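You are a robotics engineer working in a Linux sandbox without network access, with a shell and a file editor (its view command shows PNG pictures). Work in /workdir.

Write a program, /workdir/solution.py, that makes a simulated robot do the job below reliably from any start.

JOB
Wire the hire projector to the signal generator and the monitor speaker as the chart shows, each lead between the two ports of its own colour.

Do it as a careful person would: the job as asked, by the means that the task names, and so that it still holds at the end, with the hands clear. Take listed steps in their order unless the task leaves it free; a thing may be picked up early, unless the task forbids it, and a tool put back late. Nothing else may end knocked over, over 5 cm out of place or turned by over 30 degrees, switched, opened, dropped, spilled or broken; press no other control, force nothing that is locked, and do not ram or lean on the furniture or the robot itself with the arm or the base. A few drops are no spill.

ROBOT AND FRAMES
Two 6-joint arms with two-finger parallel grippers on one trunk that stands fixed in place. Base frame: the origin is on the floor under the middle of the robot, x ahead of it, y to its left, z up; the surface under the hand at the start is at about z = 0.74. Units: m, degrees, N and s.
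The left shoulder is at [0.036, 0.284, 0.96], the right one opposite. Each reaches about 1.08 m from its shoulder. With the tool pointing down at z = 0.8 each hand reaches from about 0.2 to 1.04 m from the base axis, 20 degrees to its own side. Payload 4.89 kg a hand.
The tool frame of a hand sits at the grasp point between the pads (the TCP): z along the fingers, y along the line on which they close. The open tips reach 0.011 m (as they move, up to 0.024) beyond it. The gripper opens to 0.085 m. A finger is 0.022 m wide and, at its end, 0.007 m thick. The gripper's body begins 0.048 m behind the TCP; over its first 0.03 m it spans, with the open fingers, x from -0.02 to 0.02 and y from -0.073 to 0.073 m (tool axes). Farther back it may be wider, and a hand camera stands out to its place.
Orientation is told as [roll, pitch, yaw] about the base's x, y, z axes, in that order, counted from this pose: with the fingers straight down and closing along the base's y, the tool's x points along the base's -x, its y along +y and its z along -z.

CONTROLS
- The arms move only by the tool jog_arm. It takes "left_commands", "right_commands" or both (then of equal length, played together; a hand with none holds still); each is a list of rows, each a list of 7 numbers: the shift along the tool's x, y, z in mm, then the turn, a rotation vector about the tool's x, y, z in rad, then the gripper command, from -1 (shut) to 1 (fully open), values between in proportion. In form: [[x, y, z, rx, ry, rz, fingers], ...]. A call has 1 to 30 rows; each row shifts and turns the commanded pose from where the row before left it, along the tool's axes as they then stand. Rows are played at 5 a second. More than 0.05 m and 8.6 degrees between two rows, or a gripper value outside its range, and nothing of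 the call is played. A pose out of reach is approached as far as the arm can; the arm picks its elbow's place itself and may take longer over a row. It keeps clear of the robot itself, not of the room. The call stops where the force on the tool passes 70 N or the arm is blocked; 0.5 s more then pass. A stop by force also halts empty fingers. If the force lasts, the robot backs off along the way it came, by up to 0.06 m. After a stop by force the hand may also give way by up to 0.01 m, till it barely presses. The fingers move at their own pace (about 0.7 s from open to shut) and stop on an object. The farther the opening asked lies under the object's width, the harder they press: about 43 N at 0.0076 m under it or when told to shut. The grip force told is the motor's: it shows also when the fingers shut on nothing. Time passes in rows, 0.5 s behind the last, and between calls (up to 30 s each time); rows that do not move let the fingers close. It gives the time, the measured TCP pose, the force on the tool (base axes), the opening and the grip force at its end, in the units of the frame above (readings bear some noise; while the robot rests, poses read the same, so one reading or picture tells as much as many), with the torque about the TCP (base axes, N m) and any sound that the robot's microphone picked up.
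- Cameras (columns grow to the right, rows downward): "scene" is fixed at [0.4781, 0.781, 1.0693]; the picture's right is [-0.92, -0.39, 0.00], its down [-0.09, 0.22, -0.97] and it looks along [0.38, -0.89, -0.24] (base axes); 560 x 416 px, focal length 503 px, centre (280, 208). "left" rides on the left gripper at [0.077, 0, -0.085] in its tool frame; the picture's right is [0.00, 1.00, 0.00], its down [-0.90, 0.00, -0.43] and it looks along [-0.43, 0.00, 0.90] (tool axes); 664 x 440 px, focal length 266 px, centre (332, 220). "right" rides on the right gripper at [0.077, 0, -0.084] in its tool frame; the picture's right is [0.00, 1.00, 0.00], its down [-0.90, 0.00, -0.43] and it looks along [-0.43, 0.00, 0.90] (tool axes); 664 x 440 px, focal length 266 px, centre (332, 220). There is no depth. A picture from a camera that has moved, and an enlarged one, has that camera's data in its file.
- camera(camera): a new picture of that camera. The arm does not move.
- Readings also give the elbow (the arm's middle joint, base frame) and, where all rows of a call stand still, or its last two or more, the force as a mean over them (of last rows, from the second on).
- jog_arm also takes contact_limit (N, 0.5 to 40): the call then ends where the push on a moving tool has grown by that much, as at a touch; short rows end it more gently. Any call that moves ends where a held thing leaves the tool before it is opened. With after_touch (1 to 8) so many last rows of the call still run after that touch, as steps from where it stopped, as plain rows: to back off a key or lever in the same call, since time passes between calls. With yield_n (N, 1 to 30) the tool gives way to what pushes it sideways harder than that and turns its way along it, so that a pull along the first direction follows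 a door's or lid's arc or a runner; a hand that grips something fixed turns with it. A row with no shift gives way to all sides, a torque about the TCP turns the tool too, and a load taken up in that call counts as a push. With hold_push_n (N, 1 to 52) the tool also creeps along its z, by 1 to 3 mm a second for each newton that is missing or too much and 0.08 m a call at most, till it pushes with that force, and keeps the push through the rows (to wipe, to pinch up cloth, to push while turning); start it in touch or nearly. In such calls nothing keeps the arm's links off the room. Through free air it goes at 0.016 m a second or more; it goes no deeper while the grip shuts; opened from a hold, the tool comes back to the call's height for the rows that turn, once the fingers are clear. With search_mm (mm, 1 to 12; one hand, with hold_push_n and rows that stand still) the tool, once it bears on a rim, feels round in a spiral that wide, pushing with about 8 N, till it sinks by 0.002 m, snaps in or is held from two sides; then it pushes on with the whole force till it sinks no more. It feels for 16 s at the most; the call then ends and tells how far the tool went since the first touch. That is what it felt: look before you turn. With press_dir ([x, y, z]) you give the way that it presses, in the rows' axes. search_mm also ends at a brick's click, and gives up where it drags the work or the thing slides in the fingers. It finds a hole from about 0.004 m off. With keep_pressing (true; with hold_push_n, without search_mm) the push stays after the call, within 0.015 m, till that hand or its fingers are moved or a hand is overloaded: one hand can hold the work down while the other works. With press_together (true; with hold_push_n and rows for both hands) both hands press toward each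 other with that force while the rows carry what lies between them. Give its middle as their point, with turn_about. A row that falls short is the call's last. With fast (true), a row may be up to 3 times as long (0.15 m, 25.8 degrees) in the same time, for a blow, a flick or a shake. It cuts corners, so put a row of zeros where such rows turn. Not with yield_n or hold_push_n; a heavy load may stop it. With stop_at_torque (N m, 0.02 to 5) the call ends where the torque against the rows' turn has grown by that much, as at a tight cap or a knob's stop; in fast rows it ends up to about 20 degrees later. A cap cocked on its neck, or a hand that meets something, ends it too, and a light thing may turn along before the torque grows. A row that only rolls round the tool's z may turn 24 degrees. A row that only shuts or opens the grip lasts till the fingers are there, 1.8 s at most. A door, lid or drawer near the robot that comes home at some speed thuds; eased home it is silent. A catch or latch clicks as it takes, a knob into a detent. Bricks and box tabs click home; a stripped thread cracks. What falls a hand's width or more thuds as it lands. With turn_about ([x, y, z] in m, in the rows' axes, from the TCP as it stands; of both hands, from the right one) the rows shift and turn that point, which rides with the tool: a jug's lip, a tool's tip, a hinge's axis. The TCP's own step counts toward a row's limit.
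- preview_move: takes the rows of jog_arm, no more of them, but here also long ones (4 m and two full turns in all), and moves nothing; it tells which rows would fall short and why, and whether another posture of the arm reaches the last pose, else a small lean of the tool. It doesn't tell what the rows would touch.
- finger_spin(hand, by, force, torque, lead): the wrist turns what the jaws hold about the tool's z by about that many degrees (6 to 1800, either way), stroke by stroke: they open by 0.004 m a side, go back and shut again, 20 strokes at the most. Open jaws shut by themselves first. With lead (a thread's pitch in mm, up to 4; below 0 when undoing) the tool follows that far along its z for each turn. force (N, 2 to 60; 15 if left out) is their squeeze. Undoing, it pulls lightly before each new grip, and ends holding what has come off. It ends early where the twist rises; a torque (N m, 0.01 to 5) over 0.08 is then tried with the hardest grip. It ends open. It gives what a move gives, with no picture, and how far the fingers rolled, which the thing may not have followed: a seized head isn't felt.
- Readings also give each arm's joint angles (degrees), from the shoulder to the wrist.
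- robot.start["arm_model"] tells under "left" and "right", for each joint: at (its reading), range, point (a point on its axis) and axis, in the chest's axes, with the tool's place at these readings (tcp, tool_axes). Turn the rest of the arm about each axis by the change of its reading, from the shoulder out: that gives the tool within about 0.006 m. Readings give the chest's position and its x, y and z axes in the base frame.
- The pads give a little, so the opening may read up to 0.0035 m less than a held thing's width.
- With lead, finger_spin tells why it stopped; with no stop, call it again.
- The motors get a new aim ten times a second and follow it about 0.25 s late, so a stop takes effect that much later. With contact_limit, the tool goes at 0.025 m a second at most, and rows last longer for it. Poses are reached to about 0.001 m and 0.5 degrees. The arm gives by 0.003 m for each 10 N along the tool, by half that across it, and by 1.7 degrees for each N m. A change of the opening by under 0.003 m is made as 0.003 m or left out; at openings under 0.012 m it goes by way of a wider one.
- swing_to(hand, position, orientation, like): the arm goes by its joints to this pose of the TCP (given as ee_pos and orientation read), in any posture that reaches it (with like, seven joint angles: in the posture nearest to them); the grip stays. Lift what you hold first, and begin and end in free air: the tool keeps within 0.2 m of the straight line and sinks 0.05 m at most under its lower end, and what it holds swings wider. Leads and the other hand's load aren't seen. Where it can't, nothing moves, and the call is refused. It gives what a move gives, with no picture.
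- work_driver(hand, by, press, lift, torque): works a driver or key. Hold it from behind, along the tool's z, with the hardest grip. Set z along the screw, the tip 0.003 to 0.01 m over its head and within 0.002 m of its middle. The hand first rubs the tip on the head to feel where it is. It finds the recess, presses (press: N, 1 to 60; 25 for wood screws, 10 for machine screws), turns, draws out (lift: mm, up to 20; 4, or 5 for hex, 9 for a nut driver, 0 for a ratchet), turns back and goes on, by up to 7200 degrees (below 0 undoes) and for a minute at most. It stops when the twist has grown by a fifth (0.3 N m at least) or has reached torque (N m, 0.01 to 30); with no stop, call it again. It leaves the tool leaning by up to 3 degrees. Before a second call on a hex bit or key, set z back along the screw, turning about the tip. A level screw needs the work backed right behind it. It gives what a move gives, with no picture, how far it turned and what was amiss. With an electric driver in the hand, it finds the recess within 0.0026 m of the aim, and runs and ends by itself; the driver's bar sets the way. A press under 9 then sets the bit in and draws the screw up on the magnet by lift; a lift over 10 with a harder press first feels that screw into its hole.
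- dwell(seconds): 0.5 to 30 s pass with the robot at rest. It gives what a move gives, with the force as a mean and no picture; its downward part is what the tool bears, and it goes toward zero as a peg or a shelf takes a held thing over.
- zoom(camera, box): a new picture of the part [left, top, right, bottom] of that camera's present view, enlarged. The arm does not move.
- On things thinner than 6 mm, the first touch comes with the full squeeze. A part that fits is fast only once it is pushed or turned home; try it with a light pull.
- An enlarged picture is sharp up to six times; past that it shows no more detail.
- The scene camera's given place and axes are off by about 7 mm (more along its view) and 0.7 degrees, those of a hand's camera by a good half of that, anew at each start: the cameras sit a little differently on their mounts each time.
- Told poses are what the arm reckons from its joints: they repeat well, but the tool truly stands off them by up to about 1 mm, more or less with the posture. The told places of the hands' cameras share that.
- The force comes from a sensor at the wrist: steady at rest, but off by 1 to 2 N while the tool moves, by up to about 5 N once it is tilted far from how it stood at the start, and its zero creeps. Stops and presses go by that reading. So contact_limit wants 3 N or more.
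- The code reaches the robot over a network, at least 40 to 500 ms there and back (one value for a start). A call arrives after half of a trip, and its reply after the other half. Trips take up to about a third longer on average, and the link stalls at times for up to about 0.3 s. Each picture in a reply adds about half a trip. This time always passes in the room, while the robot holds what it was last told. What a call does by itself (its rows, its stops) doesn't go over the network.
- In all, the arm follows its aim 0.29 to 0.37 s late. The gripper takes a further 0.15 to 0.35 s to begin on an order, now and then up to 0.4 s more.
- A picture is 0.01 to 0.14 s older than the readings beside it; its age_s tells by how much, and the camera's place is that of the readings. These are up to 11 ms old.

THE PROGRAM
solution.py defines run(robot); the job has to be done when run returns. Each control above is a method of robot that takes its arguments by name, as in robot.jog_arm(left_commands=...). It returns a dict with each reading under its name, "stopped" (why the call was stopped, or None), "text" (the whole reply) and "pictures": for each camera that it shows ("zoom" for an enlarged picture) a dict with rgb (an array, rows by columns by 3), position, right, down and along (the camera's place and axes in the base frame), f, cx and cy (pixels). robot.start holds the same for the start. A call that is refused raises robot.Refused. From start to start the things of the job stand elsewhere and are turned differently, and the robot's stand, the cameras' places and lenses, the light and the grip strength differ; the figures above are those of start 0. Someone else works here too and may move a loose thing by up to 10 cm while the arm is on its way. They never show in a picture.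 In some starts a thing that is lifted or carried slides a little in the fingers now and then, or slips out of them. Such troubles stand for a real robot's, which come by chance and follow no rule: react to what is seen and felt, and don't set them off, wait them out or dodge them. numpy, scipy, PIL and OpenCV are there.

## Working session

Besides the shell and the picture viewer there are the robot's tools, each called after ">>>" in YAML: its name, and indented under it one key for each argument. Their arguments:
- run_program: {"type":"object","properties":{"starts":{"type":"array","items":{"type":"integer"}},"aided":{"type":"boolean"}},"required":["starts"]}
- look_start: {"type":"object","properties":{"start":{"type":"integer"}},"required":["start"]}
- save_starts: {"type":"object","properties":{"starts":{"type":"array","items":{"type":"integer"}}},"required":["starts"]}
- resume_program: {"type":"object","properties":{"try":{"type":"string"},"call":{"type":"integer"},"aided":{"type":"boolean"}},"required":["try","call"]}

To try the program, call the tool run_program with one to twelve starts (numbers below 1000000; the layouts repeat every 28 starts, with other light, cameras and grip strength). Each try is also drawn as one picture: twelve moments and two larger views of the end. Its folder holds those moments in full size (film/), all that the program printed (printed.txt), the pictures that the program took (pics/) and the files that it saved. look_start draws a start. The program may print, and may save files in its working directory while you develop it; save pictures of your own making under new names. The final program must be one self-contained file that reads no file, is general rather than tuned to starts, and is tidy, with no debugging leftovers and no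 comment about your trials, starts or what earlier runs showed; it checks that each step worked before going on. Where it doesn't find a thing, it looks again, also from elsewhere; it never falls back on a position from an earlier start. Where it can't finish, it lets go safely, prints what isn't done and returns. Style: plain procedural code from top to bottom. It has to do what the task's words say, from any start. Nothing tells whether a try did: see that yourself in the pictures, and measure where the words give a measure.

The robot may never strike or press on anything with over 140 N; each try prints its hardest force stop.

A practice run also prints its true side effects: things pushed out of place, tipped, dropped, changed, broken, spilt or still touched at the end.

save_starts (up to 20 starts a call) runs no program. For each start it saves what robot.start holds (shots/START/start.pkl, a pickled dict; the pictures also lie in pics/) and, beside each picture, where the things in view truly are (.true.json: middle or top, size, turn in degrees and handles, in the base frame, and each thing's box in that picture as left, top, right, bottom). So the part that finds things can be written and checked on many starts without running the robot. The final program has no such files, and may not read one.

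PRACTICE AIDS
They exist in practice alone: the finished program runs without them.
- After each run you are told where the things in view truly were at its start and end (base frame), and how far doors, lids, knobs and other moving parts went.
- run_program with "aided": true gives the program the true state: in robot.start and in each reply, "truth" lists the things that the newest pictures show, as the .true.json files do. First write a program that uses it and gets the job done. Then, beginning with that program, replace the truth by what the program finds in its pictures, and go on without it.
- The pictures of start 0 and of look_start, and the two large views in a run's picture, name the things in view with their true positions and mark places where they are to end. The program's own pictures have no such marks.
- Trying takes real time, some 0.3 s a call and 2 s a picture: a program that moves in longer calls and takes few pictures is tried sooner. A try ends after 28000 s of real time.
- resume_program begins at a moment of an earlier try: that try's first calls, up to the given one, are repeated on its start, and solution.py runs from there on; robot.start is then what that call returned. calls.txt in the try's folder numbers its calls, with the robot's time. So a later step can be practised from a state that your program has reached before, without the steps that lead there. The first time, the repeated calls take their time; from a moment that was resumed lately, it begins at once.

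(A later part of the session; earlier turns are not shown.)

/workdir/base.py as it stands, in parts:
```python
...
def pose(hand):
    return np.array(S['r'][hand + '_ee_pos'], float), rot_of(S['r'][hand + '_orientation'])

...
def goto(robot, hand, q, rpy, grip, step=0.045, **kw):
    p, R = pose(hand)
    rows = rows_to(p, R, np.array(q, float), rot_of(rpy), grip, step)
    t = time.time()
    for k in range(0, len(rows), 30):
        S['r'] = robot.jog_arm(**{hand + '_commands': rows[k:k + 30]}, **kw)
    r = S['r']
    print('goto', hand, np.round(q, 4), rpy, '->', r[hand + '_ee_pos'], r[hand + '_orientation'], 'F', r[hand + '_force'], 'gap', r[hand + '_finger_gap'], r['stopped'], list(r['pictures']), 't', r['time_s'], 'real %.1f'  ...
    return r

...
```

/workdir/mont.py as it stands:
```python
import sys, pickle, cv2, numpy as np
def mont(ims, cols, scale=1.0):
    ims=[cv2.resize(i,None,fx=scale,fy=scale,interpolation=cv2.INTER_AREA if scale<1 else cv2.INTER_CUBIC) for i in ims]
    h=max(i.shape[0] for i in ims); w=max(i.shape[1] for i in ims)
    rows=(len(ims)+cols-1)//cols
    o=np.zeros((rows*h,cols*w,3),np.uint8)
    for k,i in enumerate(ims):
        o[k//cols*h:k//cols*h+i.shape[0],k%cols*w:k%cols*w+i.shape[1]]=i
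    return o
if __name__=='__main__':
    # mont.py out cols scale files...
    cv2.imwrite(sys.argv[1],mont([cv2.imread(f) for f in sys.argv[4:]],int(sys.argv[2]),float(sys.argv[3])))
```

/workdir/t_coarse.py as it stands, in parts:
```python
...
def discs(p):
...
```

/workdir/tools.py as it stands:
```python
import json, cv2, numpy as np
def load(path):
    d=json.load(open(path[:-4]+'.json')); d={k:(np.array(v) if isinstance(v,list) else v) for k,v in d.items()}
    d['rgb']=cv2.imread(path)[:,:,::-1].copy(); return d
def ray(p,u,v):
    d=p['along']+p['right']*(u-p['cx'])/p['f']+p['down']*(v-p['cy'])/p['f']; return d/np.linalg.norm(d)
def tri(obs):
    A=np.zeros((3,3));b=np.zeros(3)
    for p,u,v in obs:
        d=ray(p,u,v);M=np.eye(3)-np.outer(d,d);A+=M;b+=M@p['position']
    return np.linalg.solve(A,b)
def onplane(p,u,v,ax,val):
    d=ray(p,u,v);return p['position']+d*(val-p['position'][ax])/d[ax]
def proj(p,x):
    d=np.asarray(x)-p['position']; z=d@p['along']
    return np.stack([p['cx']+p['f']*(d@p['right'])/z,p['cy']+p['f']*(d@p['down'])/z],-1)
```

>>> run_program:
  starts: [1,0,24,19]

```text
start 1: the program ran to its end; ended at 69 s after 72 calls; force stops 0; side effects: none; picture: runs/006_start1/film.png
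truly, at the start (base frame, m): green lead middle [0.714, 0.051, 0.743]; green plug middle [0.833, 0.037, 0.746], turned -111.0 degrees; green plug middle [0.812, -0.019, 0.746], turned -111.0 degrees; blue lead middle [0.649, 0.305, 0.743]; blue plug middle [0.768, 0.291, 0.746], turned -111.0 degrees; blue plug middle [0.747, 0.235, 0.746], turned -111.0 degrees; red lead middle [0.684, -0.092, 0.743]; red plug middle [0.803, -0.107, 0.746], turned -112.0 degrees; red plug middle [0.781, -0.163, 0.746], turned -112.0 degrees; black lead middle [0.696, 0.19, 0.743]; black plug middle [0.814, 0.197, 0.746], turned -101.0 degrees; black plug middle [0.802, 0.138, 0.746], turned -101.0 degrees; white lead middle [0.705, -0.281, 0.744]; white plug middle [0.819, -0.249, 0.746], turned -92.0 degrees; white plug middle [0.817, -0.309, 0.746], turned -92.0 degrees; orange lead middle [0.631, -0.282, 0.743]
truly, at the end (base frame, m): green lead middle [0.714, 0.051, 0.743]; green plug middle [0.833, 0.037, 0.746], turned -111.0 degrees; green plug middle [0.812, -0.019, 0.746], turned -111.0 degrees; blue lead middle [0.649, 0.305, 0.743]; blue plug middle [0.768, 0.291, 0.746], turned -111.0 degrees; blue plug middle [0.747, 0.235, 0.746], turned -111.0 degrees; red lead middle [0.684, -0.092, 0.743]; red plug middle [0.803, -0.107, 0.746], turned -112.0 degrees; red plug middle [0.781, -0.163, 0.746], turned -112.0 degrees; black lead middle [0.696, 0.19, 0.743]; black plug middle [0.814, 0.197, 0.746], turned -101.0 degrees; black plug middle [0.802, 0.138, 0.746], turned -101.0 degrees; white lead middle [0.705, -0.281, 0.744]; white plug middle [0.819, -0.249, 0.746], turned -92.0 degrees; white plug middle [0.817, -0.309, 0.746], turned -92.0 degrees; orange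 lead middle [0.631, -0.282, 0.743]
[0, 0, 0] [0.7212, -0.2004, 0.9196] [0.1, 0.4, 0.0] [-0.6, 0.7, -0.3] 53.0 0.0172
[0, 0, 0] [0.7212, -0.2003, 0.9196] [0.1, 0.4, 0.0] [-0.6, 0.7, -0.2] 53.8 0.0172
[0, 0.3, 0] [0.7212, -0.2004, 0.9196] [0.1, 0.4, 0.0] [-0.5, 0.8, 0.0] 54.7 0.0172
[0, 0.3, 0] [0.7212, -0.2003, 0.9196] [0.1, 0.4, 0.0] [-0.5, 0.7, -0.1] 55.5 0.0172
[0, 0.3, 0] [0.7203, -0.1994, 0.9195] [0.1, 0.4, 0.0] [0.3, 0.7, -0.5] 56.4 0.0172
[0, 0.3, 0] [0.7212, -0.1989, 0.9197] [0.1, 0.4, 0.0] [-0.4, 0.6, 0.1] 57.2 0.0172
[0, 0.3, 0] [0.7212, -0.199, 0.9197] [0.1, 0.4, 0.0] [-0.5, 0.5, 0.3] 58.0 0.0172
[0, -0.3, 0] [0.7212, -0.199, 0.9197] [0.1, 0.4, 0.0] [-0.6, 0.5, 0.2] 58.9 0.0172
[0, -0.3, 0] [0.7212, -0.199, 0.9197] [0.1, 0.4, 0.0] [-0.5, 0.7, 0.2] 59.8 0.0172
[0, -0.3, 0] [0.7211, -0.2001, 0.9197] [0.1, 0.4, 0.0] [0.1, -0.1, -0.1] 60.6 0.0172
[0, -0.3, 0] [0.7212, -0.2001, 0.9197] [0.1, 0.4, 0.0] [-0.4, 0.2, -0.1] 61.5 0.0172
[0, -0.3, 0] [0.7212, -0.2001, 0.9197] [0.1, 0.4, 0.0] [-0.3, 0.2, -0.2] 62.3 0.0172
[0, 0, 0.3] [0.721, -0.2003, 0.9185] [0.1, 0.4, 0.0] [0.1, 0.3, 0.0] 63.2 0.0172
[0, 0, 0.3] [0.721, -0.2004, 0.9186] [0.1, 0.4, 0.0] [0.2, 0.3, -0.1] 64.0 0.0172
[0, 0, 0.3] [0.721, -0.2003, 0.9186] [0.1, 0.4, 0.0] [0.1, 0.7, -0.1] 64.9 0.0172
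[0, 0, 0.3] [0.721, -0.2004, 0.9186] [0.1, 0.4, 0.0] [0.1, 0.9, 0.0] 65.8 0.0172
[0, 10, 0] [0.7212, -0.1904, 0.9183] [0.1, 0.4, 0.0] [0.1, 0.5, 0.0] 66.6 0.0172
[0, -10, 0] [0.721, -0.1998, 0.9182] [0.2, 0.4, 0.0] [-0.8, 0.5, 0.2] 67.5 0.0172
[0, 10, 0] [0.7212, -0.1902, 0.9182] [0.1, 0.4, 0.0] [-0.1, 0.4, 0.1] 68.3 0.0172
[0, -10, 0] [0.7207, -0.2002, 0.9182] [0.2, 0.4, 0.0] [-0.2, 1.3, -0.2] 69.2 0.0172

start 0: the program ran to its end; ended at 69 s after 52 calls; force stops 0; side effects: none; picture: runs/006_start0/film.png
truly, at the start (base frame, m): green lead middle [0.698, 0.072, 0.743]; green plug middle [0.817, 0.091, 0.746], turned -96.0 degrees; green plug middle [0.811, 0.031, 0.746], turned -96.0 degrees; blue lead middle [0.624, 0.27, 0.743]; blue plug middle [0.742, 0.289, 0.746], turned -95.0 degrees; blue plug middle [0.737, 0.23, 0.746], turned -95.0 degrees; red lead middle [0.694, -0.135, 0.743]; red plug middle [0.814, -0.113, 0.746], turned -93.0 degrees; red plug middle [0.807, -0.171, 0.746], turned -92.0 degrees; black lead middle [0.688, 0.201, 0.743]; black plug middle [0.81, 0.2, 0.746], turned -117.0 degrees; black plug middle [0.783, 0.146, 0.746], turned -117.0 degrees; white lead middle [0.702, -0.226, 0.743]; white plug middle [0.819, -0.223, 0.746], turned -101.0 degrees; white plug middle [0.813, -0.272, 0.746], turned -105.0 degrees; orange lead middle [0.697, -0.451, 0.743]
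truly, at the end (base frame, m): green lead middle [0.698, 0.072, 0.743]; green plug middle [0.817, 0.091, 0.746], turned -96.0 degrees; green plug middle [0.811, 0.031, 0.746], turned -96.0 degrees; blue lead middle [0.624, 0.27, 0.743]; blue plug middle [0.742, 0.289, 0.746], turned -95.0 degrees; blue plug middle [0.737, 0.23, 0.746], turned -95.0 degrees; red lead middle [0.694, -0.135, 0.743]; red plug middle [0.814, -0.113, 0.746], turned -93.0 degrees; red plug middle [0.807, -0.171, 0.746], turned -92.0 degrees; black lead middle [0.688, 0.201, 0.743]; black plug middle [0.81, 0.2, 0.746], turned -117.0 degrees; black plug middle [0.783, 0.146, 0.746], turned -117.0 degrees; white lead middle [0.702, -0.226, 0.743]; white plug middle [0.819, -0.223, 0.746], turned -101.0 degrees; white plug middle [0.813, -0.272, 0.746], turned -105.0 degrees; orange lead middle [0.697, -0.451, 0.743]

start 24: the program ran to its end; ended at 58 s after 52 calls; force stops 0; side effects: none; picture: runs/006_start24/film.png
truly, at the start (base frame, m): green lead middle [0.715, -0.017, 0.743]; green plug middle [0.821, 0.039, 0.746], turned -77.0 degrees; green plug middle [0.835, -0.02, 0.746], turned -77.0 degrees; blue lead middle [0.644, 0.302, 0.743]; blue plug middle [0.764, 0.314, 0.746], turned -98.0 degrees; blue plug middle [0.755, 0.255, 0.746], turned -98.0 degrees; red lead middle [0.691, -0.097, 0.744]; red plug middle [0.809, -0.083, 0.746], turned -91.0 degrees; red plug middle [0.804, -0.131, 0.746], turned -96.0 degrees; black lead middle [0.675, 0.135, 0.743]; black plug middle [0.784, 0.18, 0.746], turned -82.0 degrees; black plug middle [0.792, 0.121, 0.746], turned -82.0 degrees; white lead middle [0.673, -0.144, 0.744]; white plug middle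 [0.785, -0.185, 0.746], turned -123.0 degrees; white plug middle [0.752, -0.234, 0.746], turned -128.0 degrees; orange lead middle [0.625, -0.267, 0.743]
truly, at the end (base frame, m): green lead middle [0.715, -0.017, 0.743]; green plug middle [0.821, 0.039, 0.746], turned -77.0 degrees; green plug middle [0.835, -0.02, 0.746], turned -77.0 degrees; blue lead middle [0.644, 0.302, 0.743]; blue plug middle [0.764, 0.314, 0.746], turned -98.0 degrees; blue plug middle [0.755, 0.255, 0.746], turned -98.0 degrees; red lead middle [0.691, -0.097, 0.744]; red plug middle [0.809, -0.083, 0.746], turned -91.0 degrees; red plug middle [0.804, -0.131, 0.746], turned -96.0 degrees; black lead middle [0.675, 0.135, 0.743]; black plug middle [0.784, 0.18, 0.746], turned -82.0 degrees; black plug middle [0.792, 0.121, 0.746], turned -82.0 degrees; white lead middle [0.673, -0.144, 0.744]; white plug middle [0.785, -0.185, 0.746], turned -123.0 degrees; white plug middle [0.752, -0.234, 0.746], turned -128.0 degrees; orange lead middle [0.625, -0.267, 0.743]

start 19: the program ran to its end; ended at 66 s after 52 calls; force stops 0; side effects: none; picture: runs/006_start19/film.png
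truly, at the start (base frame, m): green lead middle [0.686, -0.049, 0.743]; green plug middle [0.8, -0.012, 0.746], turned -86.0 degrees; green plug middle [0.804, -0.072, 0.746], turned -86.0 degrees; blue lead middle [0.682, 0.223, 0.743]; blue plug middle [0.8, 0.249, 0.746], turned -92.0 degrees; blue plug middle [0.797, 0.189, 0.746], turned -92.0 degrees; red lead middle [0.686, -0.218, 0.743]; red plug middle [0.785, -0.15, 0.746], turned -67.0 degrees; red plug middle [0.807, -0.206, 0.746], turned -70.0 degrees; black lead middle [0.634, 0.061, 0.743]; black plug middle [0.741, 0.11, 0.746], turned -80.0 degrees; black plug middle [0.751, 0.051, 0.746], turned -80.0 degrees; white lead middle [0.698, -0.351, 0.745]; white plug middle [0.803, -0.296, 0.746], turned 121.0 degrees; white plug middle [0.807, -0.356, 0.746], turned 82.0 degrees; orange lead middle [0.791, -0.436, 0.743]
truly, at the end (base frame, m): green lead middle [0.686, -0.049, 0.743]; green plug middle [0.8, -0.012, 0.746], turned -86.0 degrees; green plug middle [0.804, -0.072, 0.746], turned -86.0 degrees; blue lead middle [0.682, 0.223, 0.743]; blue plug middle [0.8, 0.249, 0.746], turned -92.0 degrees; blue plug middle [0.797, 0.189, 0.746], turned -92.0 degrees; red lead middle [0.686, -0.218, 0.743]; red plug middle [0.785, -0.15, 0.746], turned -67.0 degrees; red plug middle [0.807, -0.206, 0.746], turned -70.0 degrees; black lead middle [0.634, 0.061, 0.743]; black plug middle [0.741, 0.11, 0.746], turned -80.0 degrees; black plug middle [0.751, 0.051, 0.746], turned -80.0 degrees; white lead middle [0.698, -0.351, 0.745]; white plug middle [0.803, -0.296, 0.746], turned 121.0 degrees; white plug middle [0.807, -0.356, 0.746], turned 82.0 degrees; orange lead middle [0.791, -0.436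, 0.743]
```

```bash
cd /workdir; ls runs/006_start0; cat > t_ba.py <<'E'
import pickle,sys,cv2,numpy as np
from scipy.optimize import least_squares
from scipy.spatial.transform import Rotation as Rot
from tools import *
from mont import mont
exec(open('t_coarse.py').read().split('for d in sorted')[0])
def sample(p,pts):
    uv=(proj(p,pts)-0.5).astype(np.float32)
    return cv2.remap(p['rgb'].astype(np.float32),uv[...,0],uv[...,1],cv2.INTER_LINEAR,borderMode=cv2.BORDER_REPLICATE)
def fit_disc(p,c):
    a=np.linspace(0,2*np.pi,48,endpoint=False); n=np.stack([0*a,np.cos(a),np.sin(a)],1)
    rr=np.arange(0.0065,0.0125,0.0001)
    for it in range(3):
        v=np.log(sample(p,c+n[:,None]*rr[None,:,None])+8)
        ch=v-v.mean(2,keepdims=True)
        ch=cv2.GaussianBlur(ch,(0,1),2)
        g=np.linalg.norm(np.gradient(ch,axis=1),axis=2)
        k=g.argmax(1); r=rr[k]
        A=np.stack([n[:,1],n[:,2],np.ones(48)],1); w=np.ones(48)
        for j in range(8):
            s=np.linalg.lstsq(A*w[:,None],r*w,rcond=None)[0]; e=r-A@s; w=1/np.sqrt(1+(e/0.0002)**4)
        c=c+[0,s[0],s[1]]
    return c,s[2],np.mean(abs(e)<0.0003)
def corrected(p,d):
    A=np.array([p['right'],p['down'],p['along']]); B=Rot.from_rotvec(d[3:]).as_matrix()@A
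    return dict(p,position=p['position']+A.T@d[:3],right=B[0],down=B[1],along=B[2])
for s in [1,0,24,19]:
    log=pickle.load(open(f'runs/006_start{s}/log.pkl','rb'))
    for hand in ['left','right']:
        L=[l for l in log if l[0]==hand][:-1]
        marks=[];obs=[]
        for k,(h,r,p) in enumerate(L):
            seen=set()
            for name,c,_,_ in discs(p):
                c,rad,good=fit_disc(p,c)
                if good<0.85: continue
                j=[i for i,m in enumerate(marks) if m[0]==name and np.linalg.norm(m[1]-c)<0.04]
                if not j: marks.append((name,c)); j=[len(marks)-1]
                if j[0] in seen: continue
                seen.add(j[0]); obs.append((k,j[0],proj(p,c),rad/np.linalg.norm(c-p['position'])))
        def res(x,use):
            d=x[:6];M=x[6:].reshape(-1,3);o=[d[:3]/0.005*1e-4,d[3:]/0.008*1e-4,(M-np.array([m[1] for m in marks])).ravel()*0.003]
            P=[corrected(l[2],d) for l in L]
            for k,j,uv,_ in obs:
                if k in use: o.append((proj(P[k],M[j])-uv)/P[k]['f']*((M[j]-P[k]['position'])@P[k]['along']))
            return np.concatenate(o)*1000
        for use in [range(11),[0,1,2,3,4,8,9],[0,1,3,5,6,8,9]][::-1]:
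            o=least_squares(res,np.r_[np.zeros(6),np.ravel([m[1] for m in marks])],args=(use,),x_scale=0.01)
            print(s,hand,'delta',np.round(o.x[:3]*1000,2),np.round(np.degrees(o.x[3:6]),2),'rms',o.fun[6+3*len(marks):].std().round(3))
        M=o.x[6:].reshape(-1,3)
        print('  ',' '.join(f'{marks[j][0][0]}{np.round(M[j]*1000,1)}' for j in np.argsort(-M[:,1])))
        e=o.fun[6+3*len(marks):].reshape(-1,2)
        print('   per view',[(int(sum(b[0]==k for b in obs)),*np.round(e[[b[0]==k for b in obs]].mean(0),2).tolist()) for k in range(11) if any(b[0]==k for b in obs)])
        print('   radius',np.median([b[3]*np.linalg.norm(M[b[1]]-corrected(L[b[0]][2],o.x[:6])['position']) for b in obs]))
        pickle.dump((o.x[:6],M,marks),open(f'v/cal_{s}_{hand}.pkl','wb'))
E
python3 t_ba.py
```

```text
calls.txt
film
film.png
log.pkl
pics
printed.txt
solution.py
1 left delta [-0.62 -1.48  2.59] [ 0.01 -0.05 -0.15] rms 0.121
1 left delta [-1.18  0.06 -0.21] [ 0.03 -0.05  0.06] rms 0.032
1 left delta [-0.64  0.18 10.68] [-0.09  0.09 -0.03] rms 0.12
   b[875.5 257.5 784.3] r[877.4 226.  781.1] g[879.9  53.  781.6] b[879.9  21.  781.5] r[879.9 -11.  781.5] y[876.1 -88.4 783.6]
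   per view [(4, 0.15, -0.09), (2, 0.05, -0.02), (2, -0.03, -0.14), (3, -0.13, 0.27), (3, -0.17, -0.08), (3, 0.09, 0.04), (2, -0.07, 0.0), (1, 0.14, -0.0), (3, -0.01, 0.0)]
   radius 0.008909181933024883
1 right delta [2.07 4.55 1.15] [-0.09 -0.09 -0.2 ] rms 0.055
1 right delta [4.56 6.14 0.28] [ 0.03  0.07 -0.15] rms 0.057
1 right delta [3.69 2.36 3.83] [0.48 0.36 0.1 ] rms 0.083
   g[879.2 290.7 780.1] b[878.  258.6 780. ] r[876.5 226.5 780.2] g[879.5  53.6 780.1] b[879.5  21.5 780.3] r[879.3 -10.6 780.5] y[869.9 -88.8 788. ] o[ 870.5 -160.   787.6]
   per view [(3, 0.12, 0.08), (2, 0.14, 0.06), (3, -0.01, -0.14), (3, -0.11, 0.01), (3, -0.01, -0.14), (3, -0.05, 0.07), (3, -0.04, -0.02), (1, 0.02, 0.13), (5, 0.0, -0.04), (5, -0.01, 0.08)]
   radius 0.009048761148473404
0 left delta [ 0.19 -2.56  2.44] [-0.06 -0.19 -0.24] rms 0.031
0 left delta [-0.02 -0.32  7.24] [-0.32 -0.16  0.05] rms 0.059
0 left delta [ 0.29 -1.05  3.33] [-0.17 -0.07 -0.38] rms 0.075
   g[878.7 295.8 783.3] b[878.6 264.  783.4] r[880.2 232.2 782. ] g[879.1  55.  783.2] b[879.2  23.1 783.2] r[879.2  -8.7 783.2] y[879.5 -88.3 783.1] o[ 880.1 -162.5  782.7]
   per view [(4, 0.02, -0.1), (4, 0.06, 0.06), (2, -0.24, 0.01), (3, 0.01, 0.01), (3, 0.03, 0.08), (4, -0.03, -0.05), (3, 0.06, 0.04), (3, -0.08, -0.04), (3, 0.08, 0.04), (4, 0.0, 0.0)]
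   radius 0.009070974303352238
0 right delta [-0.23 -2.74  3.53] [-0.07  0.01 -0.16] rms 0.047
0 right delta [-0.31 -2.16  3.37] [-0.12  0.   -0.18] rms 0.034
0 right delta [-0.4  -2.19  3.56] [-0.17 -0.02 -0.14] rms 0.058
   g[880.   53.3 781.6] b[880.   21.3 781.7] r[880.  -10.7 781.7] y[880.  -90.7 781.7] o[ 880.1 -164.8  781.5]
   per view [(4, -0.07, -0.12), (3, 0.06, 0.02), (4, -0.01, 0.02), (3, 0.02, -0.02), (3, 0.07, 0.04), (4, -0.02, 0.04), (3, -0.04, 0.09), (3, -0.0, -0.04), (1, -0.01, 0.1), (3, 0.01, -0.05)]
   radius 0.009174762222728915
24 left delta [-0.38 -0.34  8.96] [ 0.6  -0.66 -0.38] rms 0.053
24 left delta [-1.22  3.82  6.66] [ 0.7  -0.68 -0.23] rms 0.033
24 left delta [-1.4   3.15  7.95] [ 0.35 -0.8   0.14] rms 0.139
   g[883.3 295.2 779.4] b[886.1 263.3 776.9] r[888.  230.2 775.1] g[879.7  52.7 782.8] b[879.7  21.  782.6] r[879.9 -10.7 782.4] y[871.4 -84.3 787.6] o[ 873.2 -160.7  787.6]
   per view [(4, 0.07, -0.29), (2, -0.02, 0.24), (3, -0.04, 0.12), (3, 0.05, 0.08), (3, -0.13, -0.12), (3, 0.03, 0.16), (3, -0.02, -0.1), (3, 0.02, 0.1), (3, 0.01, 0.0)]
   radius 0.008839836302803874
24 right delta [ 0.65  3.05 -1.1 ] [0.42 0.08 0.25] rms 0.024
24 right delta [-1.    2.97 -2.84] [ 0.33 -0.1   0.15] rms 0.051
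24 right delta [  0.32   4.03 -13.39] [ 0.28  0.11 -0.13] rms 0.099
   g[881.4 294.3 781.7] b[881.4 262.2 781.7] r[881.4 230.1 781.7] g[881.   52.8 781.8] b[880.7  20.7 782. ] r[880.7 -11.3 782.1] o[ 870.5 -161.   790. ]
   per view [(3, -0.1, -0.09), (3, -0.08, 0.09), (3, 0.03, -0.03), (3, 0.08, 0.07), (3, 0.07, 0.22), (3, -0.1, -0.23), (3, 0.08, 0.09), (2, 0.05, -0.02), (4, 0.0, 0.06), (6, -0.01, -0.09)]
   radius 0.009163457519946502
19 left delta [ 3.95  1.97 -0.42] [-0.43  0.3  -0.66] rms 0.069
19 left delta [ 3.93  1.75 -1.15] [-0.39  0.29 -0.32] rms 0.068
19 left delta [4.   2.09 0.6 ] [-0.48  0.33 -0.37] rms 0.07
   g[879.1 246.  781.9] b[879.1 213.9 781.8] r[879.3 181.7 781.6] g[879.2   4.9 781.8] b[879.1 -27.3 781.8] r[879.  -59.4 781.8] y[ 875.4 -137.4  783.9] o[ 876.4 -212.5  783.8]
   per view [(4, 0.01, -0.08), (3, -0.09, 0.05), (3, 0.07, -0.16), (3, -0.04, 0.08), (3, -0.02, -0.02), (3, -0.01, 0.16), (3, 0.07, 0.0), (3, -0.01, -0.01), (3, 0.01, 0.01), (4, 0.01, -0.0)]
   radius 0.009149275006753756
19 right delta [ 7.19  2.41 -5.29] [-0.17 -0.04 -0.05] rms 0.057
19 right delta [ 5.21  4.15 -5.52] [-0.2  -0.1  -0.11] rms 0.058
19 right delta [ 5.49  3.97 -5.09] [-0.24 -0.08 -0.06] rms 0.139
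   g[879.6   4.2 782.5] b[879.6 -27.9 782.5] r[879.6 -59.9 782.5] y[ 879.7 -139.9  782.4] o[ 879.9 -214.2  782.2] o[ 870.4 -335.2  787.1]
   per view [(4, -0.01, -0.09), (4, 0.0, 0.07), (4, -0.05, 0.2), (4, -0.09, -0.13), (3, 0.26, 0.36), (5, -0.0, -0.2), (3, -0.05, -0.03), (3, -0.0, 0.07), (2, -0.0, 0.06), (4, -0.0, -0.13)]
   radius 0.00922061555689231
```

```bash
cd /workdir; cat > t_face.py <<'E'
import pickle
exec(open('t_ba.py').read().split('for s in [1,0')[0])
ims=[]
for s,hand,k,y0,y1 in [(0,'left',8,0.33,0.09),(0,'right',8,0.02,-0.22),(0,'right',9,-0.19,-0.43),(19,'left',8,0.28,0.04),(19,'right',8,-0.03,-0.27),(19,'right',9,-0.22,-0.46)]:
    d,M,marks=pickle.load(open(f'v/cal_{s}_{hand}.pkl','rb'))
    log=[l for l in pickle.load(open(f'runs/006_start{s}/log.pkl','rb')) if l[0]==hand]
    p=corrected(log[k][2],d)
    Y,Z=np.meshgrid(np.arange(y0,y1,-0.000125),np.arange(0.805,0.770,-0.000125))
    im=np.clip(sample(p,np.stack([0*Y+0.8797,Y,Z],-1))*1.3,0,255).astype(np.uint8)[:,:,::-1].copy()
    for y in np.arange(round(y0,2),y1,-0.01):
        u=int((y0-y)*8000); cv2.line(im,(u,265),(u,280),(0,255,255)); cv2.putText(im,'%d'%round(y*1000),(u+2,275),0,0.4,(0,255,255))
    ims.append(im)
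cv2.imwrite('v/a.png',mont(ims,1))
E
python3 t_face.py
```

```text
(no output)
```

View /workdir/v/a.png

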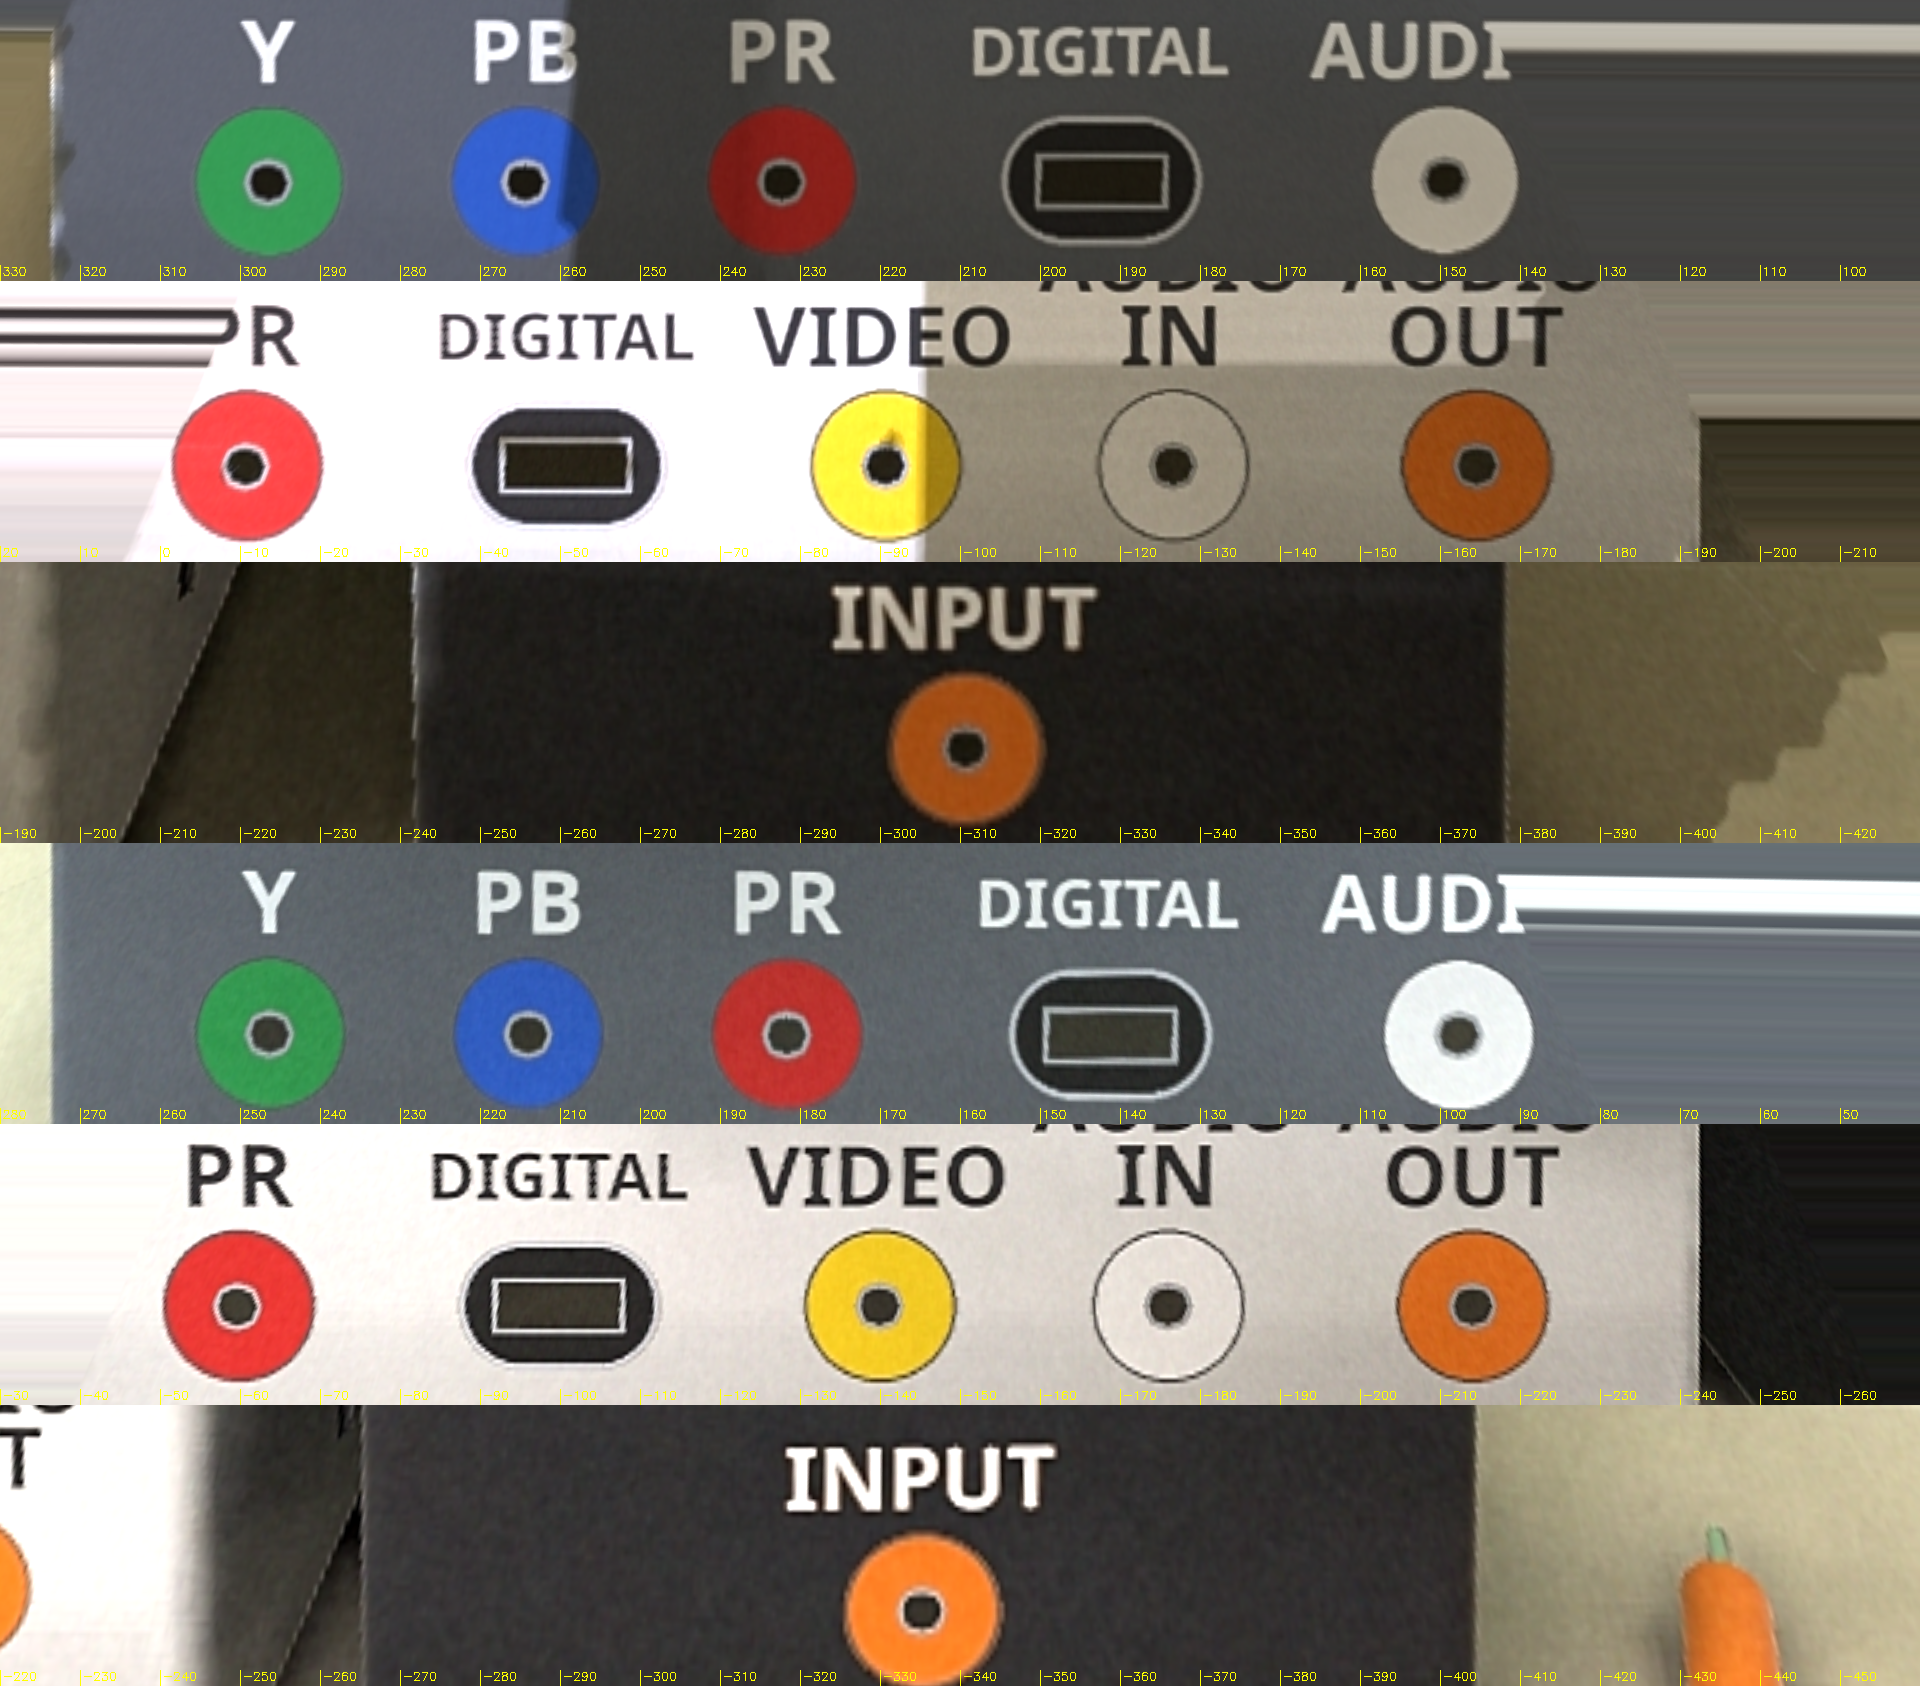

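```bash
cd /workdir; cat > t_ba2.py <<'E'
import pickle
exec(open('t_ba.py').read().split('for s in [1,0')[0])
PANELS={'generator':{'green':0,'blue':.032,'red':.064,'black':.104,'white':.147},'projector':{'green':0,'blue':.032,'red':.064,'black':.104,'yellow':.144,'white':.18,'orange':.218},'speaker':{'orange':0}}
def port(x,off,z): return np.array([x[0]+off*np.sin(x[2]),x[1]-off*np.cos(x[2]),z])
def match(p,c,name,reach):
    st=0.0002
    def grid(n): return np.meshgrid(np.arange(-n,n+1)*st,np.arange(-n,n+1)*st)
    U,W=grid(50 if name=='black' else 35)
    if name=='black':
        U,W=U[25:-25],W[25:-25]
        T=np.exp(-(np.maximum(abs(U)-.0081,abs(W)-.0033)/.0004)**2)
    else: T=np.clip((np.hypot(U,W)-.0022)/.0003,-1,1)
    n=int(reach/st); U,W=grid(n+U.shape[1]//2)
    pts=c+np.stack([0*U,U,W],-1)
    uv=proj(p,c)
    if not(20<uv[0]<644 and 20<uv[1]<420): return c,0
    I=np.log(sample(p,pts).max(2)+10)
    bp=lambda a:cv2.GaussianBlur(a.astype(np.float32),(0,0),1.2)-cv2.GaussianBlur(a.astype(np.float32),(0,0),8)
    I=bp(I); k=(I.shape[0]-T.shape[0])//2-n; I=I[k:I.shape[0]-k]
    m=cv2.matchTemplate(I,bp(T),cv2.TM_CCOEFF_NORMED)
    i,j=np.unravel_index(m[1:-1,1:-1].argmax(),m[1:-1,1:-1].shape); i+=1;j+=1
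    sub=lambda a,b,c:np.clip(0.5*(a-c)/min(a-2*b+c,-1e-9),-1,1)
    return c+np.array([0,j-n+sub(*m[i,j-1:j+2]),i-n+sub(*m[i-1:i+2,j])])*st,m[i,j]
ims=[]
for s in [1,0,24,19]:
    log=pickle.load(open(f'runs/006_start{s}/log.pkl','rb'))
    for hand in ['left','right']:
        LL=[l for l in log if l[0]==hand];L=LL[:-1]
        d,M,marks=pickle.load(open(f'v/cal_{s}_{hand}.pkl','rb'))
        b=min((m[1] for m,k in zip(M,marks) if k[0]=='blue'))
        x0=np.r_[d[:2],0,d[3:],0.782,0.88,b+.032+.241,0,0.88,b+.032,0]
        obs=[];sc=[]
        for k,(h,r,p) in enumerate(L):
            if k==0: continue
            pc=corrected(p,x0[:6])
            for j,dev in enumerate(['generator','projector']):
                for name,off in PANELS[dev].items():
                    c,q=match(pc,port(x0[7+3*j:10+3*j],off,x0[6]),name,0.007)
                    if q>0: sc.append((name[:3],round(float(q),2)))
                    if q>0.65: obs.append((k,j,off,proj(pc,c)))
        def res(x,use):
            d=x[:6];o=[d[:3]/0.005*1e-4,d[3:]/0.008*1e-4,(x[6:]-x0[6:])*0.001]
            P=[corrected(l[2],d) for l in L]
            for k,j,off,uv in obs:
                X=port(x[7+3*j:10+3*j],off,x[6])
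                if k in use: o.append((proj(P[k],X)-uv)/P[k]['f']*((X-P[k]['position'])@P[k]['along']))
            return np.concatenate(o)*1000
        for use in [range(11),[1,2,3,4,8,9,10],[1,3,5,6,8,9,10]][::-1]:
            o=least_squares(res,x0,args=(use,),x_scale=0.01,loss='soft_l1',f_scale=0.2)
            print(s,hand,'delta',np.round(o.x[:3]*1000,2),np.round(np.degrees(o.x[3:6]),2),'rms',o.fun[13:].std().round(3),np.round(o.x[6:]*1000,1))
        print('   low',[t for t in sc if t[1]<0.75],len(sc), 'black',[t[1] for t in sc if t[0]=='bla'])
        pickle.dump(o.x,open(f'v/cal2_{s}_{hand}.pkl','wb'))
        h,r,p=LL[-1];pc=corrected(p,o.x[:6])
        R=Rot.from_euler('xyz',r[hand+'_orientation'],degrees=True).as_matrix()@np.diag([-1,1,-1.])
        Y,Z=np.meshgrid(np.arange(-.025,.025,.000125),np.arange(.035,-.025,-.000125))
        im=np.clip(sample(pc,np.array(r[hand+'_ee_pos'])+np.stack([0*Y+.011,Y,Z],-1)@R.T)*1.6,0,255).astype(np.uint8)[:,:,::-1].copy()
        g=r[hand+'_finger_gap']*4000
        for u in (200-g,200+g): cv2.line(im,(int(u),0),(int(u),480),(0,255,255))
        for v in (280,280-160): cv2.line(im,(0,v),(400,v),(0,255,255))
        ims.append(im)
cv2.imwrite('v/a.png',mont(ims,4))
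E
python3 t_ba2.py
```

```text
1 left delta [-0.57 -0.39 10.19] [-0.03  0.1   0.05] rms 0.169 [781.4 878.9 290.1 -38.8 879.2  53.1   1.8]
1 left delta [-0.55  0.05 10.12] [ 0.05  0.16 -0.01] rms 0.094 [782.1 879.3 289.9 -39.9 879.8  52.8  -0.1]
1 left delta [-0.52  0.1  10.36] [-0.04  0.16  0.01] rms 0.149 [781.6 879.4 289.9 -39.8 879.7  52.9   1. ]
   low [('red', 0.29), ('bla', 0.2), ('whi', 0.37), ('whi', 0.46), ('bla', 0.65), ('bla', 0.69), ('whi', 0.23), ('ora', 0.3), ('bla', 0.27), ('whi', 0.26), ('whi', 0.69), ('bla', 0.49), ('whi', 0.3), ('bla', 0.68), ('whi', 0.29), ('bla', 0.72)] 59 black [0.83, 0.2, 0.77, 0.65, 0.69, 0.27, 0.83, 0.77, 0.8, 0.49, 0.68, 0.72]
1 right delta [3.38 2.62 4.34] [0.41 0.25 0.08] rms 0.133 [780.1 879.  290.7 -39.8 879.5  53.7   0.8]
1 right delta [4.09 3.82 3.34] [0.41 0.22 0.13] rms 0.125 [781.6 878.7 291.5 -37.9 879.6  54.6   1.3]
1 right delta [3.26 2.68 4.35] [0.41 0.25 0.08] rms 0.121 [780.1 879.1 290.6 -39.9 879.5  53.6   0.8]
   low [('whi', 0.25), ('whi', 0.28), ('whi', 0.27), ('whi', 0.27), ('whi', 0.36), ('whi', 0.28), ('whi', 0.28), ('whi', 0.23)] 55 black [0.81, 0.82, 0.82, 0.82, 0.83, 0.8, 0.8, 0.78, 0.84, 0.75, 0.78]
0 left delta [ 0.95 -2.14  2.09] [-0.09  0.02 -0.35] rms 0.093 [782.9 877.7 296.6   2.8 878.1  55.6   3.3]
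0 left delta [ 0.46 -1.25  2.35] [-0.11  0.   -0.36] rms 0.116 [783.4 878.4 296.1   2.7 878.8  55.2   2.6]
0 left delta [ 0.61 -1.1   2.37] [-0.18  0.02 -0.39] rms 0.107 [783.2 878.5 296.2   2.3 878.9  55.3   2.2]
   low [('red', 0.27), ('bla', 0.16), ('whi', 0.3), ('yel', 0.72), ('whi', 0.28), ('ora', 0.23)] 59 black [0.91, 0.16, 0.9, 0.8, 0.82, 0.86, 0.93, 0.88, 0.92, 0.96, 0.92, 0.76]
0 right delta [-0.4  -2.53  3.4 ] [-0.15 -0.04 -0.14] rms 0.063 [781.7 879.2 294.2   2.4 879.5  53.4   0.5]
0 right delta [-0.37 -2.    3.21] [-0.16 -0.02 -0.17] rms 0.054 [782.1 879.9 294.3  -0.  879.8  53.4   0. ]
0 right delta [-0.41 -2.19  3.45] [-0.17 -0.03 -0.14] rms 0.067 [781.8 879.4 294.2   2.5 879.8  53.4   0.5]
   low [('red', 0.3), ('bla', 0.14), ('whi', 0.31), ('yel', 0.73), ('whi', 0.31), ('ora', 0.21)] 55 black [0.93, 0.14, 0.93, 0.87, 0.86, 0.84, 0.94, 0.91, 0.91, 0.95, 0.87]
24 left delta [ 0.22 -0.83  4.82] [ 0.78 -0.4   0.32] rms 0.159 [781.6 876.8 294.4   3.6 877.1  53.4   4. ]
24 left delta [-0.46  2.28  5.26] [ 0.74 -0.44  0.28] rms 0.194 [783.5 879.1 293.8   3.  879.5  52.9   2.1]
24 left delta [-0.31  2.5   5.83] [ 0.53 -0.43  0.27] rms 0.207 [782.6 879.5 293.9   1.9 879.5  53.1   2.9]
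   low [('red', 0.28), ('bla', 0.27), ('whi', 0.55), ('bla', 0.63), ('bla', 0.67), ('whi', 0.27), ('ora', 0.31), ('bla', 0.73), ('bla', 0.66)] 59 black [0.83, 0.27, 0.8, 0.63, 0.67, 0.73, 0.85, 0.76, 0.85, 0.88, 0.78, 0.66]
24 right delta [  0.3    3.92 -12.85] [ 0.28  0.05 -0.12] rms 0.121 [781.7 881.2 294.4   0.3 880.9  53.1  -0.1]
24 right delta [  0.1    4.43 -13.36] [ 0.28  0.06 -0.13] rms 0.093 [782.4 881.2 294.1   0.5 880.9  52.8  -0.3]
24 right delta [  0.23   3.98 -12.93] [ 0.27  0.06 -0.12] rms 0.115 [781.7 881.  294.2   0.8 880.8  53.   -0.2]
   low [('bla', 0.54), ('bla', 0.56), ('bla', 0.56), ('bla', 0.55), ('bla', 0.56), ('whi', 0.74), ('bla', 0.54), ('bla', 0.54), ('bla', 0.46), ('bla', 0.6), ('gre', 0.37), ('bla', 0.56), ('bla', 0.43)] 55 black [0.54, 0.56, 0.56, 0.55, 0.56, 0.54, 0.54, 0.46, 0.6, 0.56, 0.43]
19 left delta [3.81 1.69 1.21] [-0.4   0.26 -0.3 ] rms 0.088 [781.8 878.8 245.9   1.1 878.9   4.8   0.1]
19 left delta [3.68 1.73 1.39] [-0.45  0.23 -0.34] rms 0.083 [781.6 878.9 245.8   0.1 878.9   4.8  -0.2]
19 left delta [3.73 1.86 1.24] [-0.43  0.26 -0.31] rms 0.087 [781.8 878.9 245.8   0.9 878.9   4.8   0.2]
   low [('red', 0.29), ('bla', 0.16), ('whi', 0.32), ('whi', 0.21), ('ora', 0.3)] 58 black [0.9, 0.16, 0.92, 0.87, 0.84, 0.83, 0.94, 0.9, 0.92, 0.94, 0.92, 0.87]
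19 right delta [ 6.66  2.69 -5.53] [-0.29 -0.08 -0.02] rms 0.105 [781.7 876.6 246.6   7.6 878.    5.3   1.4]
19 right delta [ 5.34  4.45 -5.47] [-0.28 -0.07 -0.09] rms 0.102 [783.1 879.4 244.8  -0.1 879.5   4.   -0. ]
19 right delta [ 5.41  4.03 -5.04] [-0.28 -0.09 -0.08] rms 0.143 [782.4 877.9 244.9   7.6 879.5   4.1   0.4]
   low [('bla', 0.72), ('red', 0.27), ('bla', 0.18), ('whi', 0.24), ('bla', 0.63), ('bla', 0.74), ('whi', 0.27), ('ora', 0.26), ('bla', 0.74), ('bla', 0.7), ('bla', 0.74)] 55 black [0.72, 0.18, 0.78, 0.63, 0.74, 0.75, 0.75, 0.74, 0.7, 0.74, 0.81]
```

View /workdir/v/a.png

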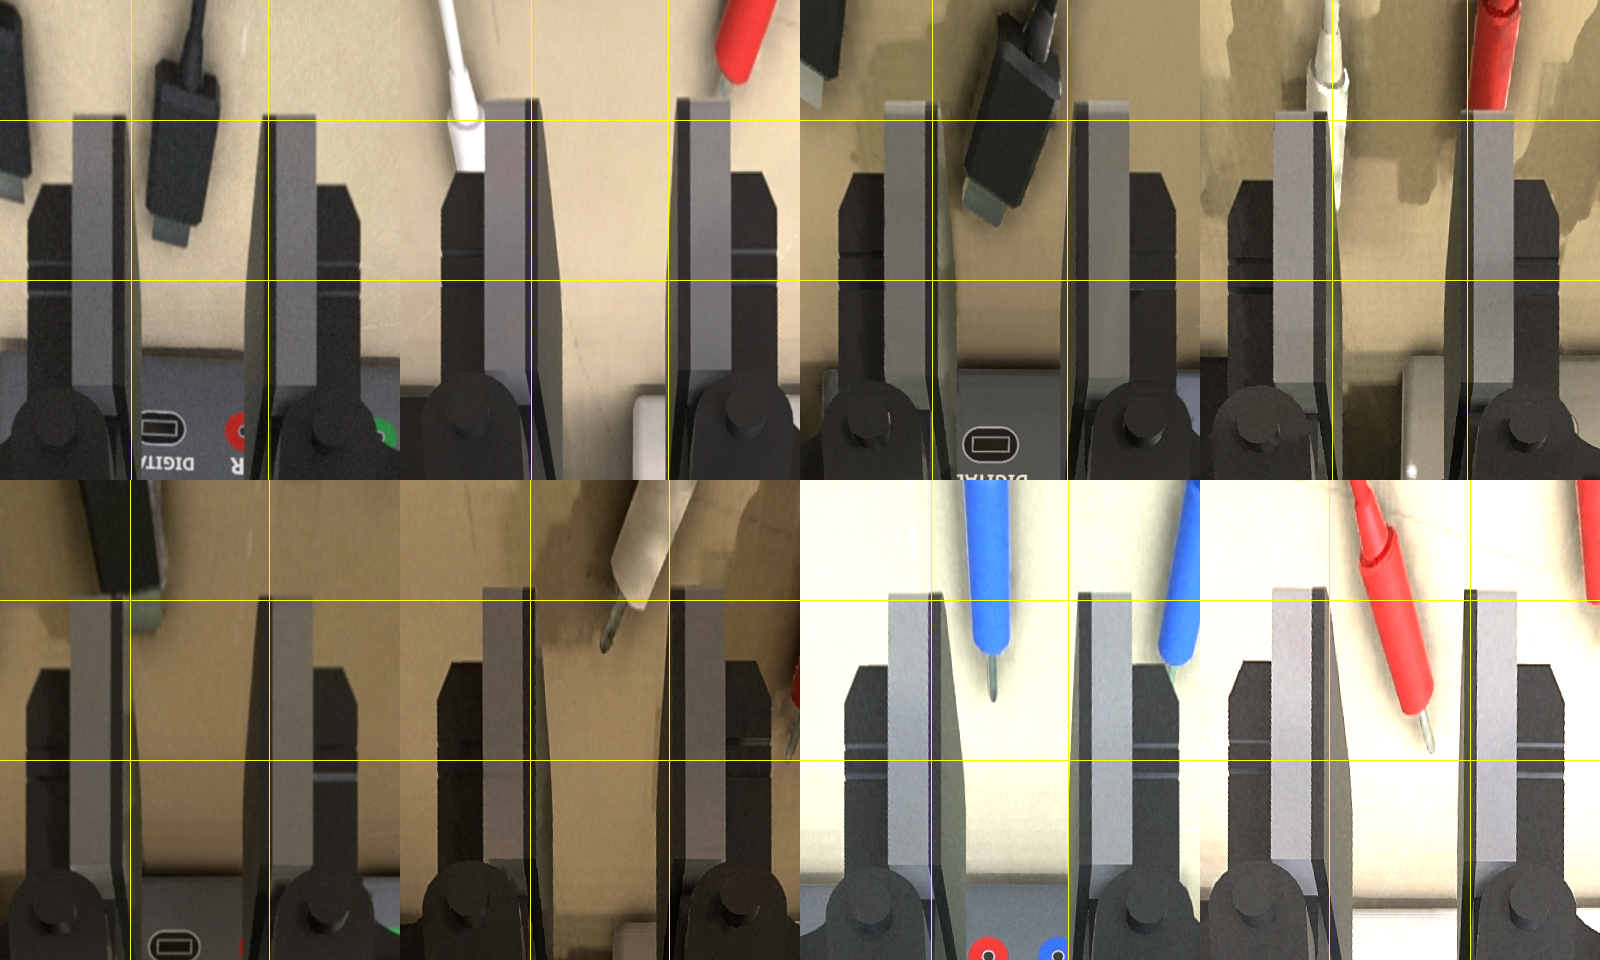

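```bash
cd /workdir; cat > t_dim.py <<'E'
import pickle
exec(open('t_ba.py').read().split('for s in [1,0')[0])
x=pickle.load(open('v/cal2_1_left.pkl','rb'))
ims=[]
for f,c,yaw in [('003_start1/pics/006_zoom.png',(0.803,-0.107),-22),('003_start1/pics/008_zoom.png',(0.802,0.138),-11),('004_start1/pics/020_zoom.png',(0.814,0.197),-11),('004_start1/pics/017_zoom.png',(0.814,0.197),-11)]:
    p=corrected(load('runs/'+f),x[:6]); a=np.radians(yaw); e=np.array([np.cos(a),np.sin(a),0]); n=np.array([-e[1],e[0],0])
    U,V=np.meshgrid(np.arange(-.04,.04,.0001),np.arange(.02,-.02,-.0001))
    im=np.clip(sample(p,np.array([*c,0.746])+U[...,None]*e+V[...,None]*n)*1.5,0,255).astype(np.uint8)[:,:,::-1].copy()
    for u in range(0,800,50): cv2.line(im,(u,380),(u,400),(0,255,255)); cv2.putText(im,str(u//10-40),(u+2,395),0,0.4,(0,255,255))
    d=np.array([*c,0.746])-p['position']; print(d@e/-d[2],d@n/-d[2])
    ims.append(im)
cv2.imwrite('v/a.png',mont(ims,2))
E
python3 t_dim.py
```

```text
1.3159075252216237 0.46319586050928874
0.4682288031216005 -0.08966224430819902
-0.2800803563478269 0.19172507278256437
-0.15003751055970566 0.23678592571784943
```

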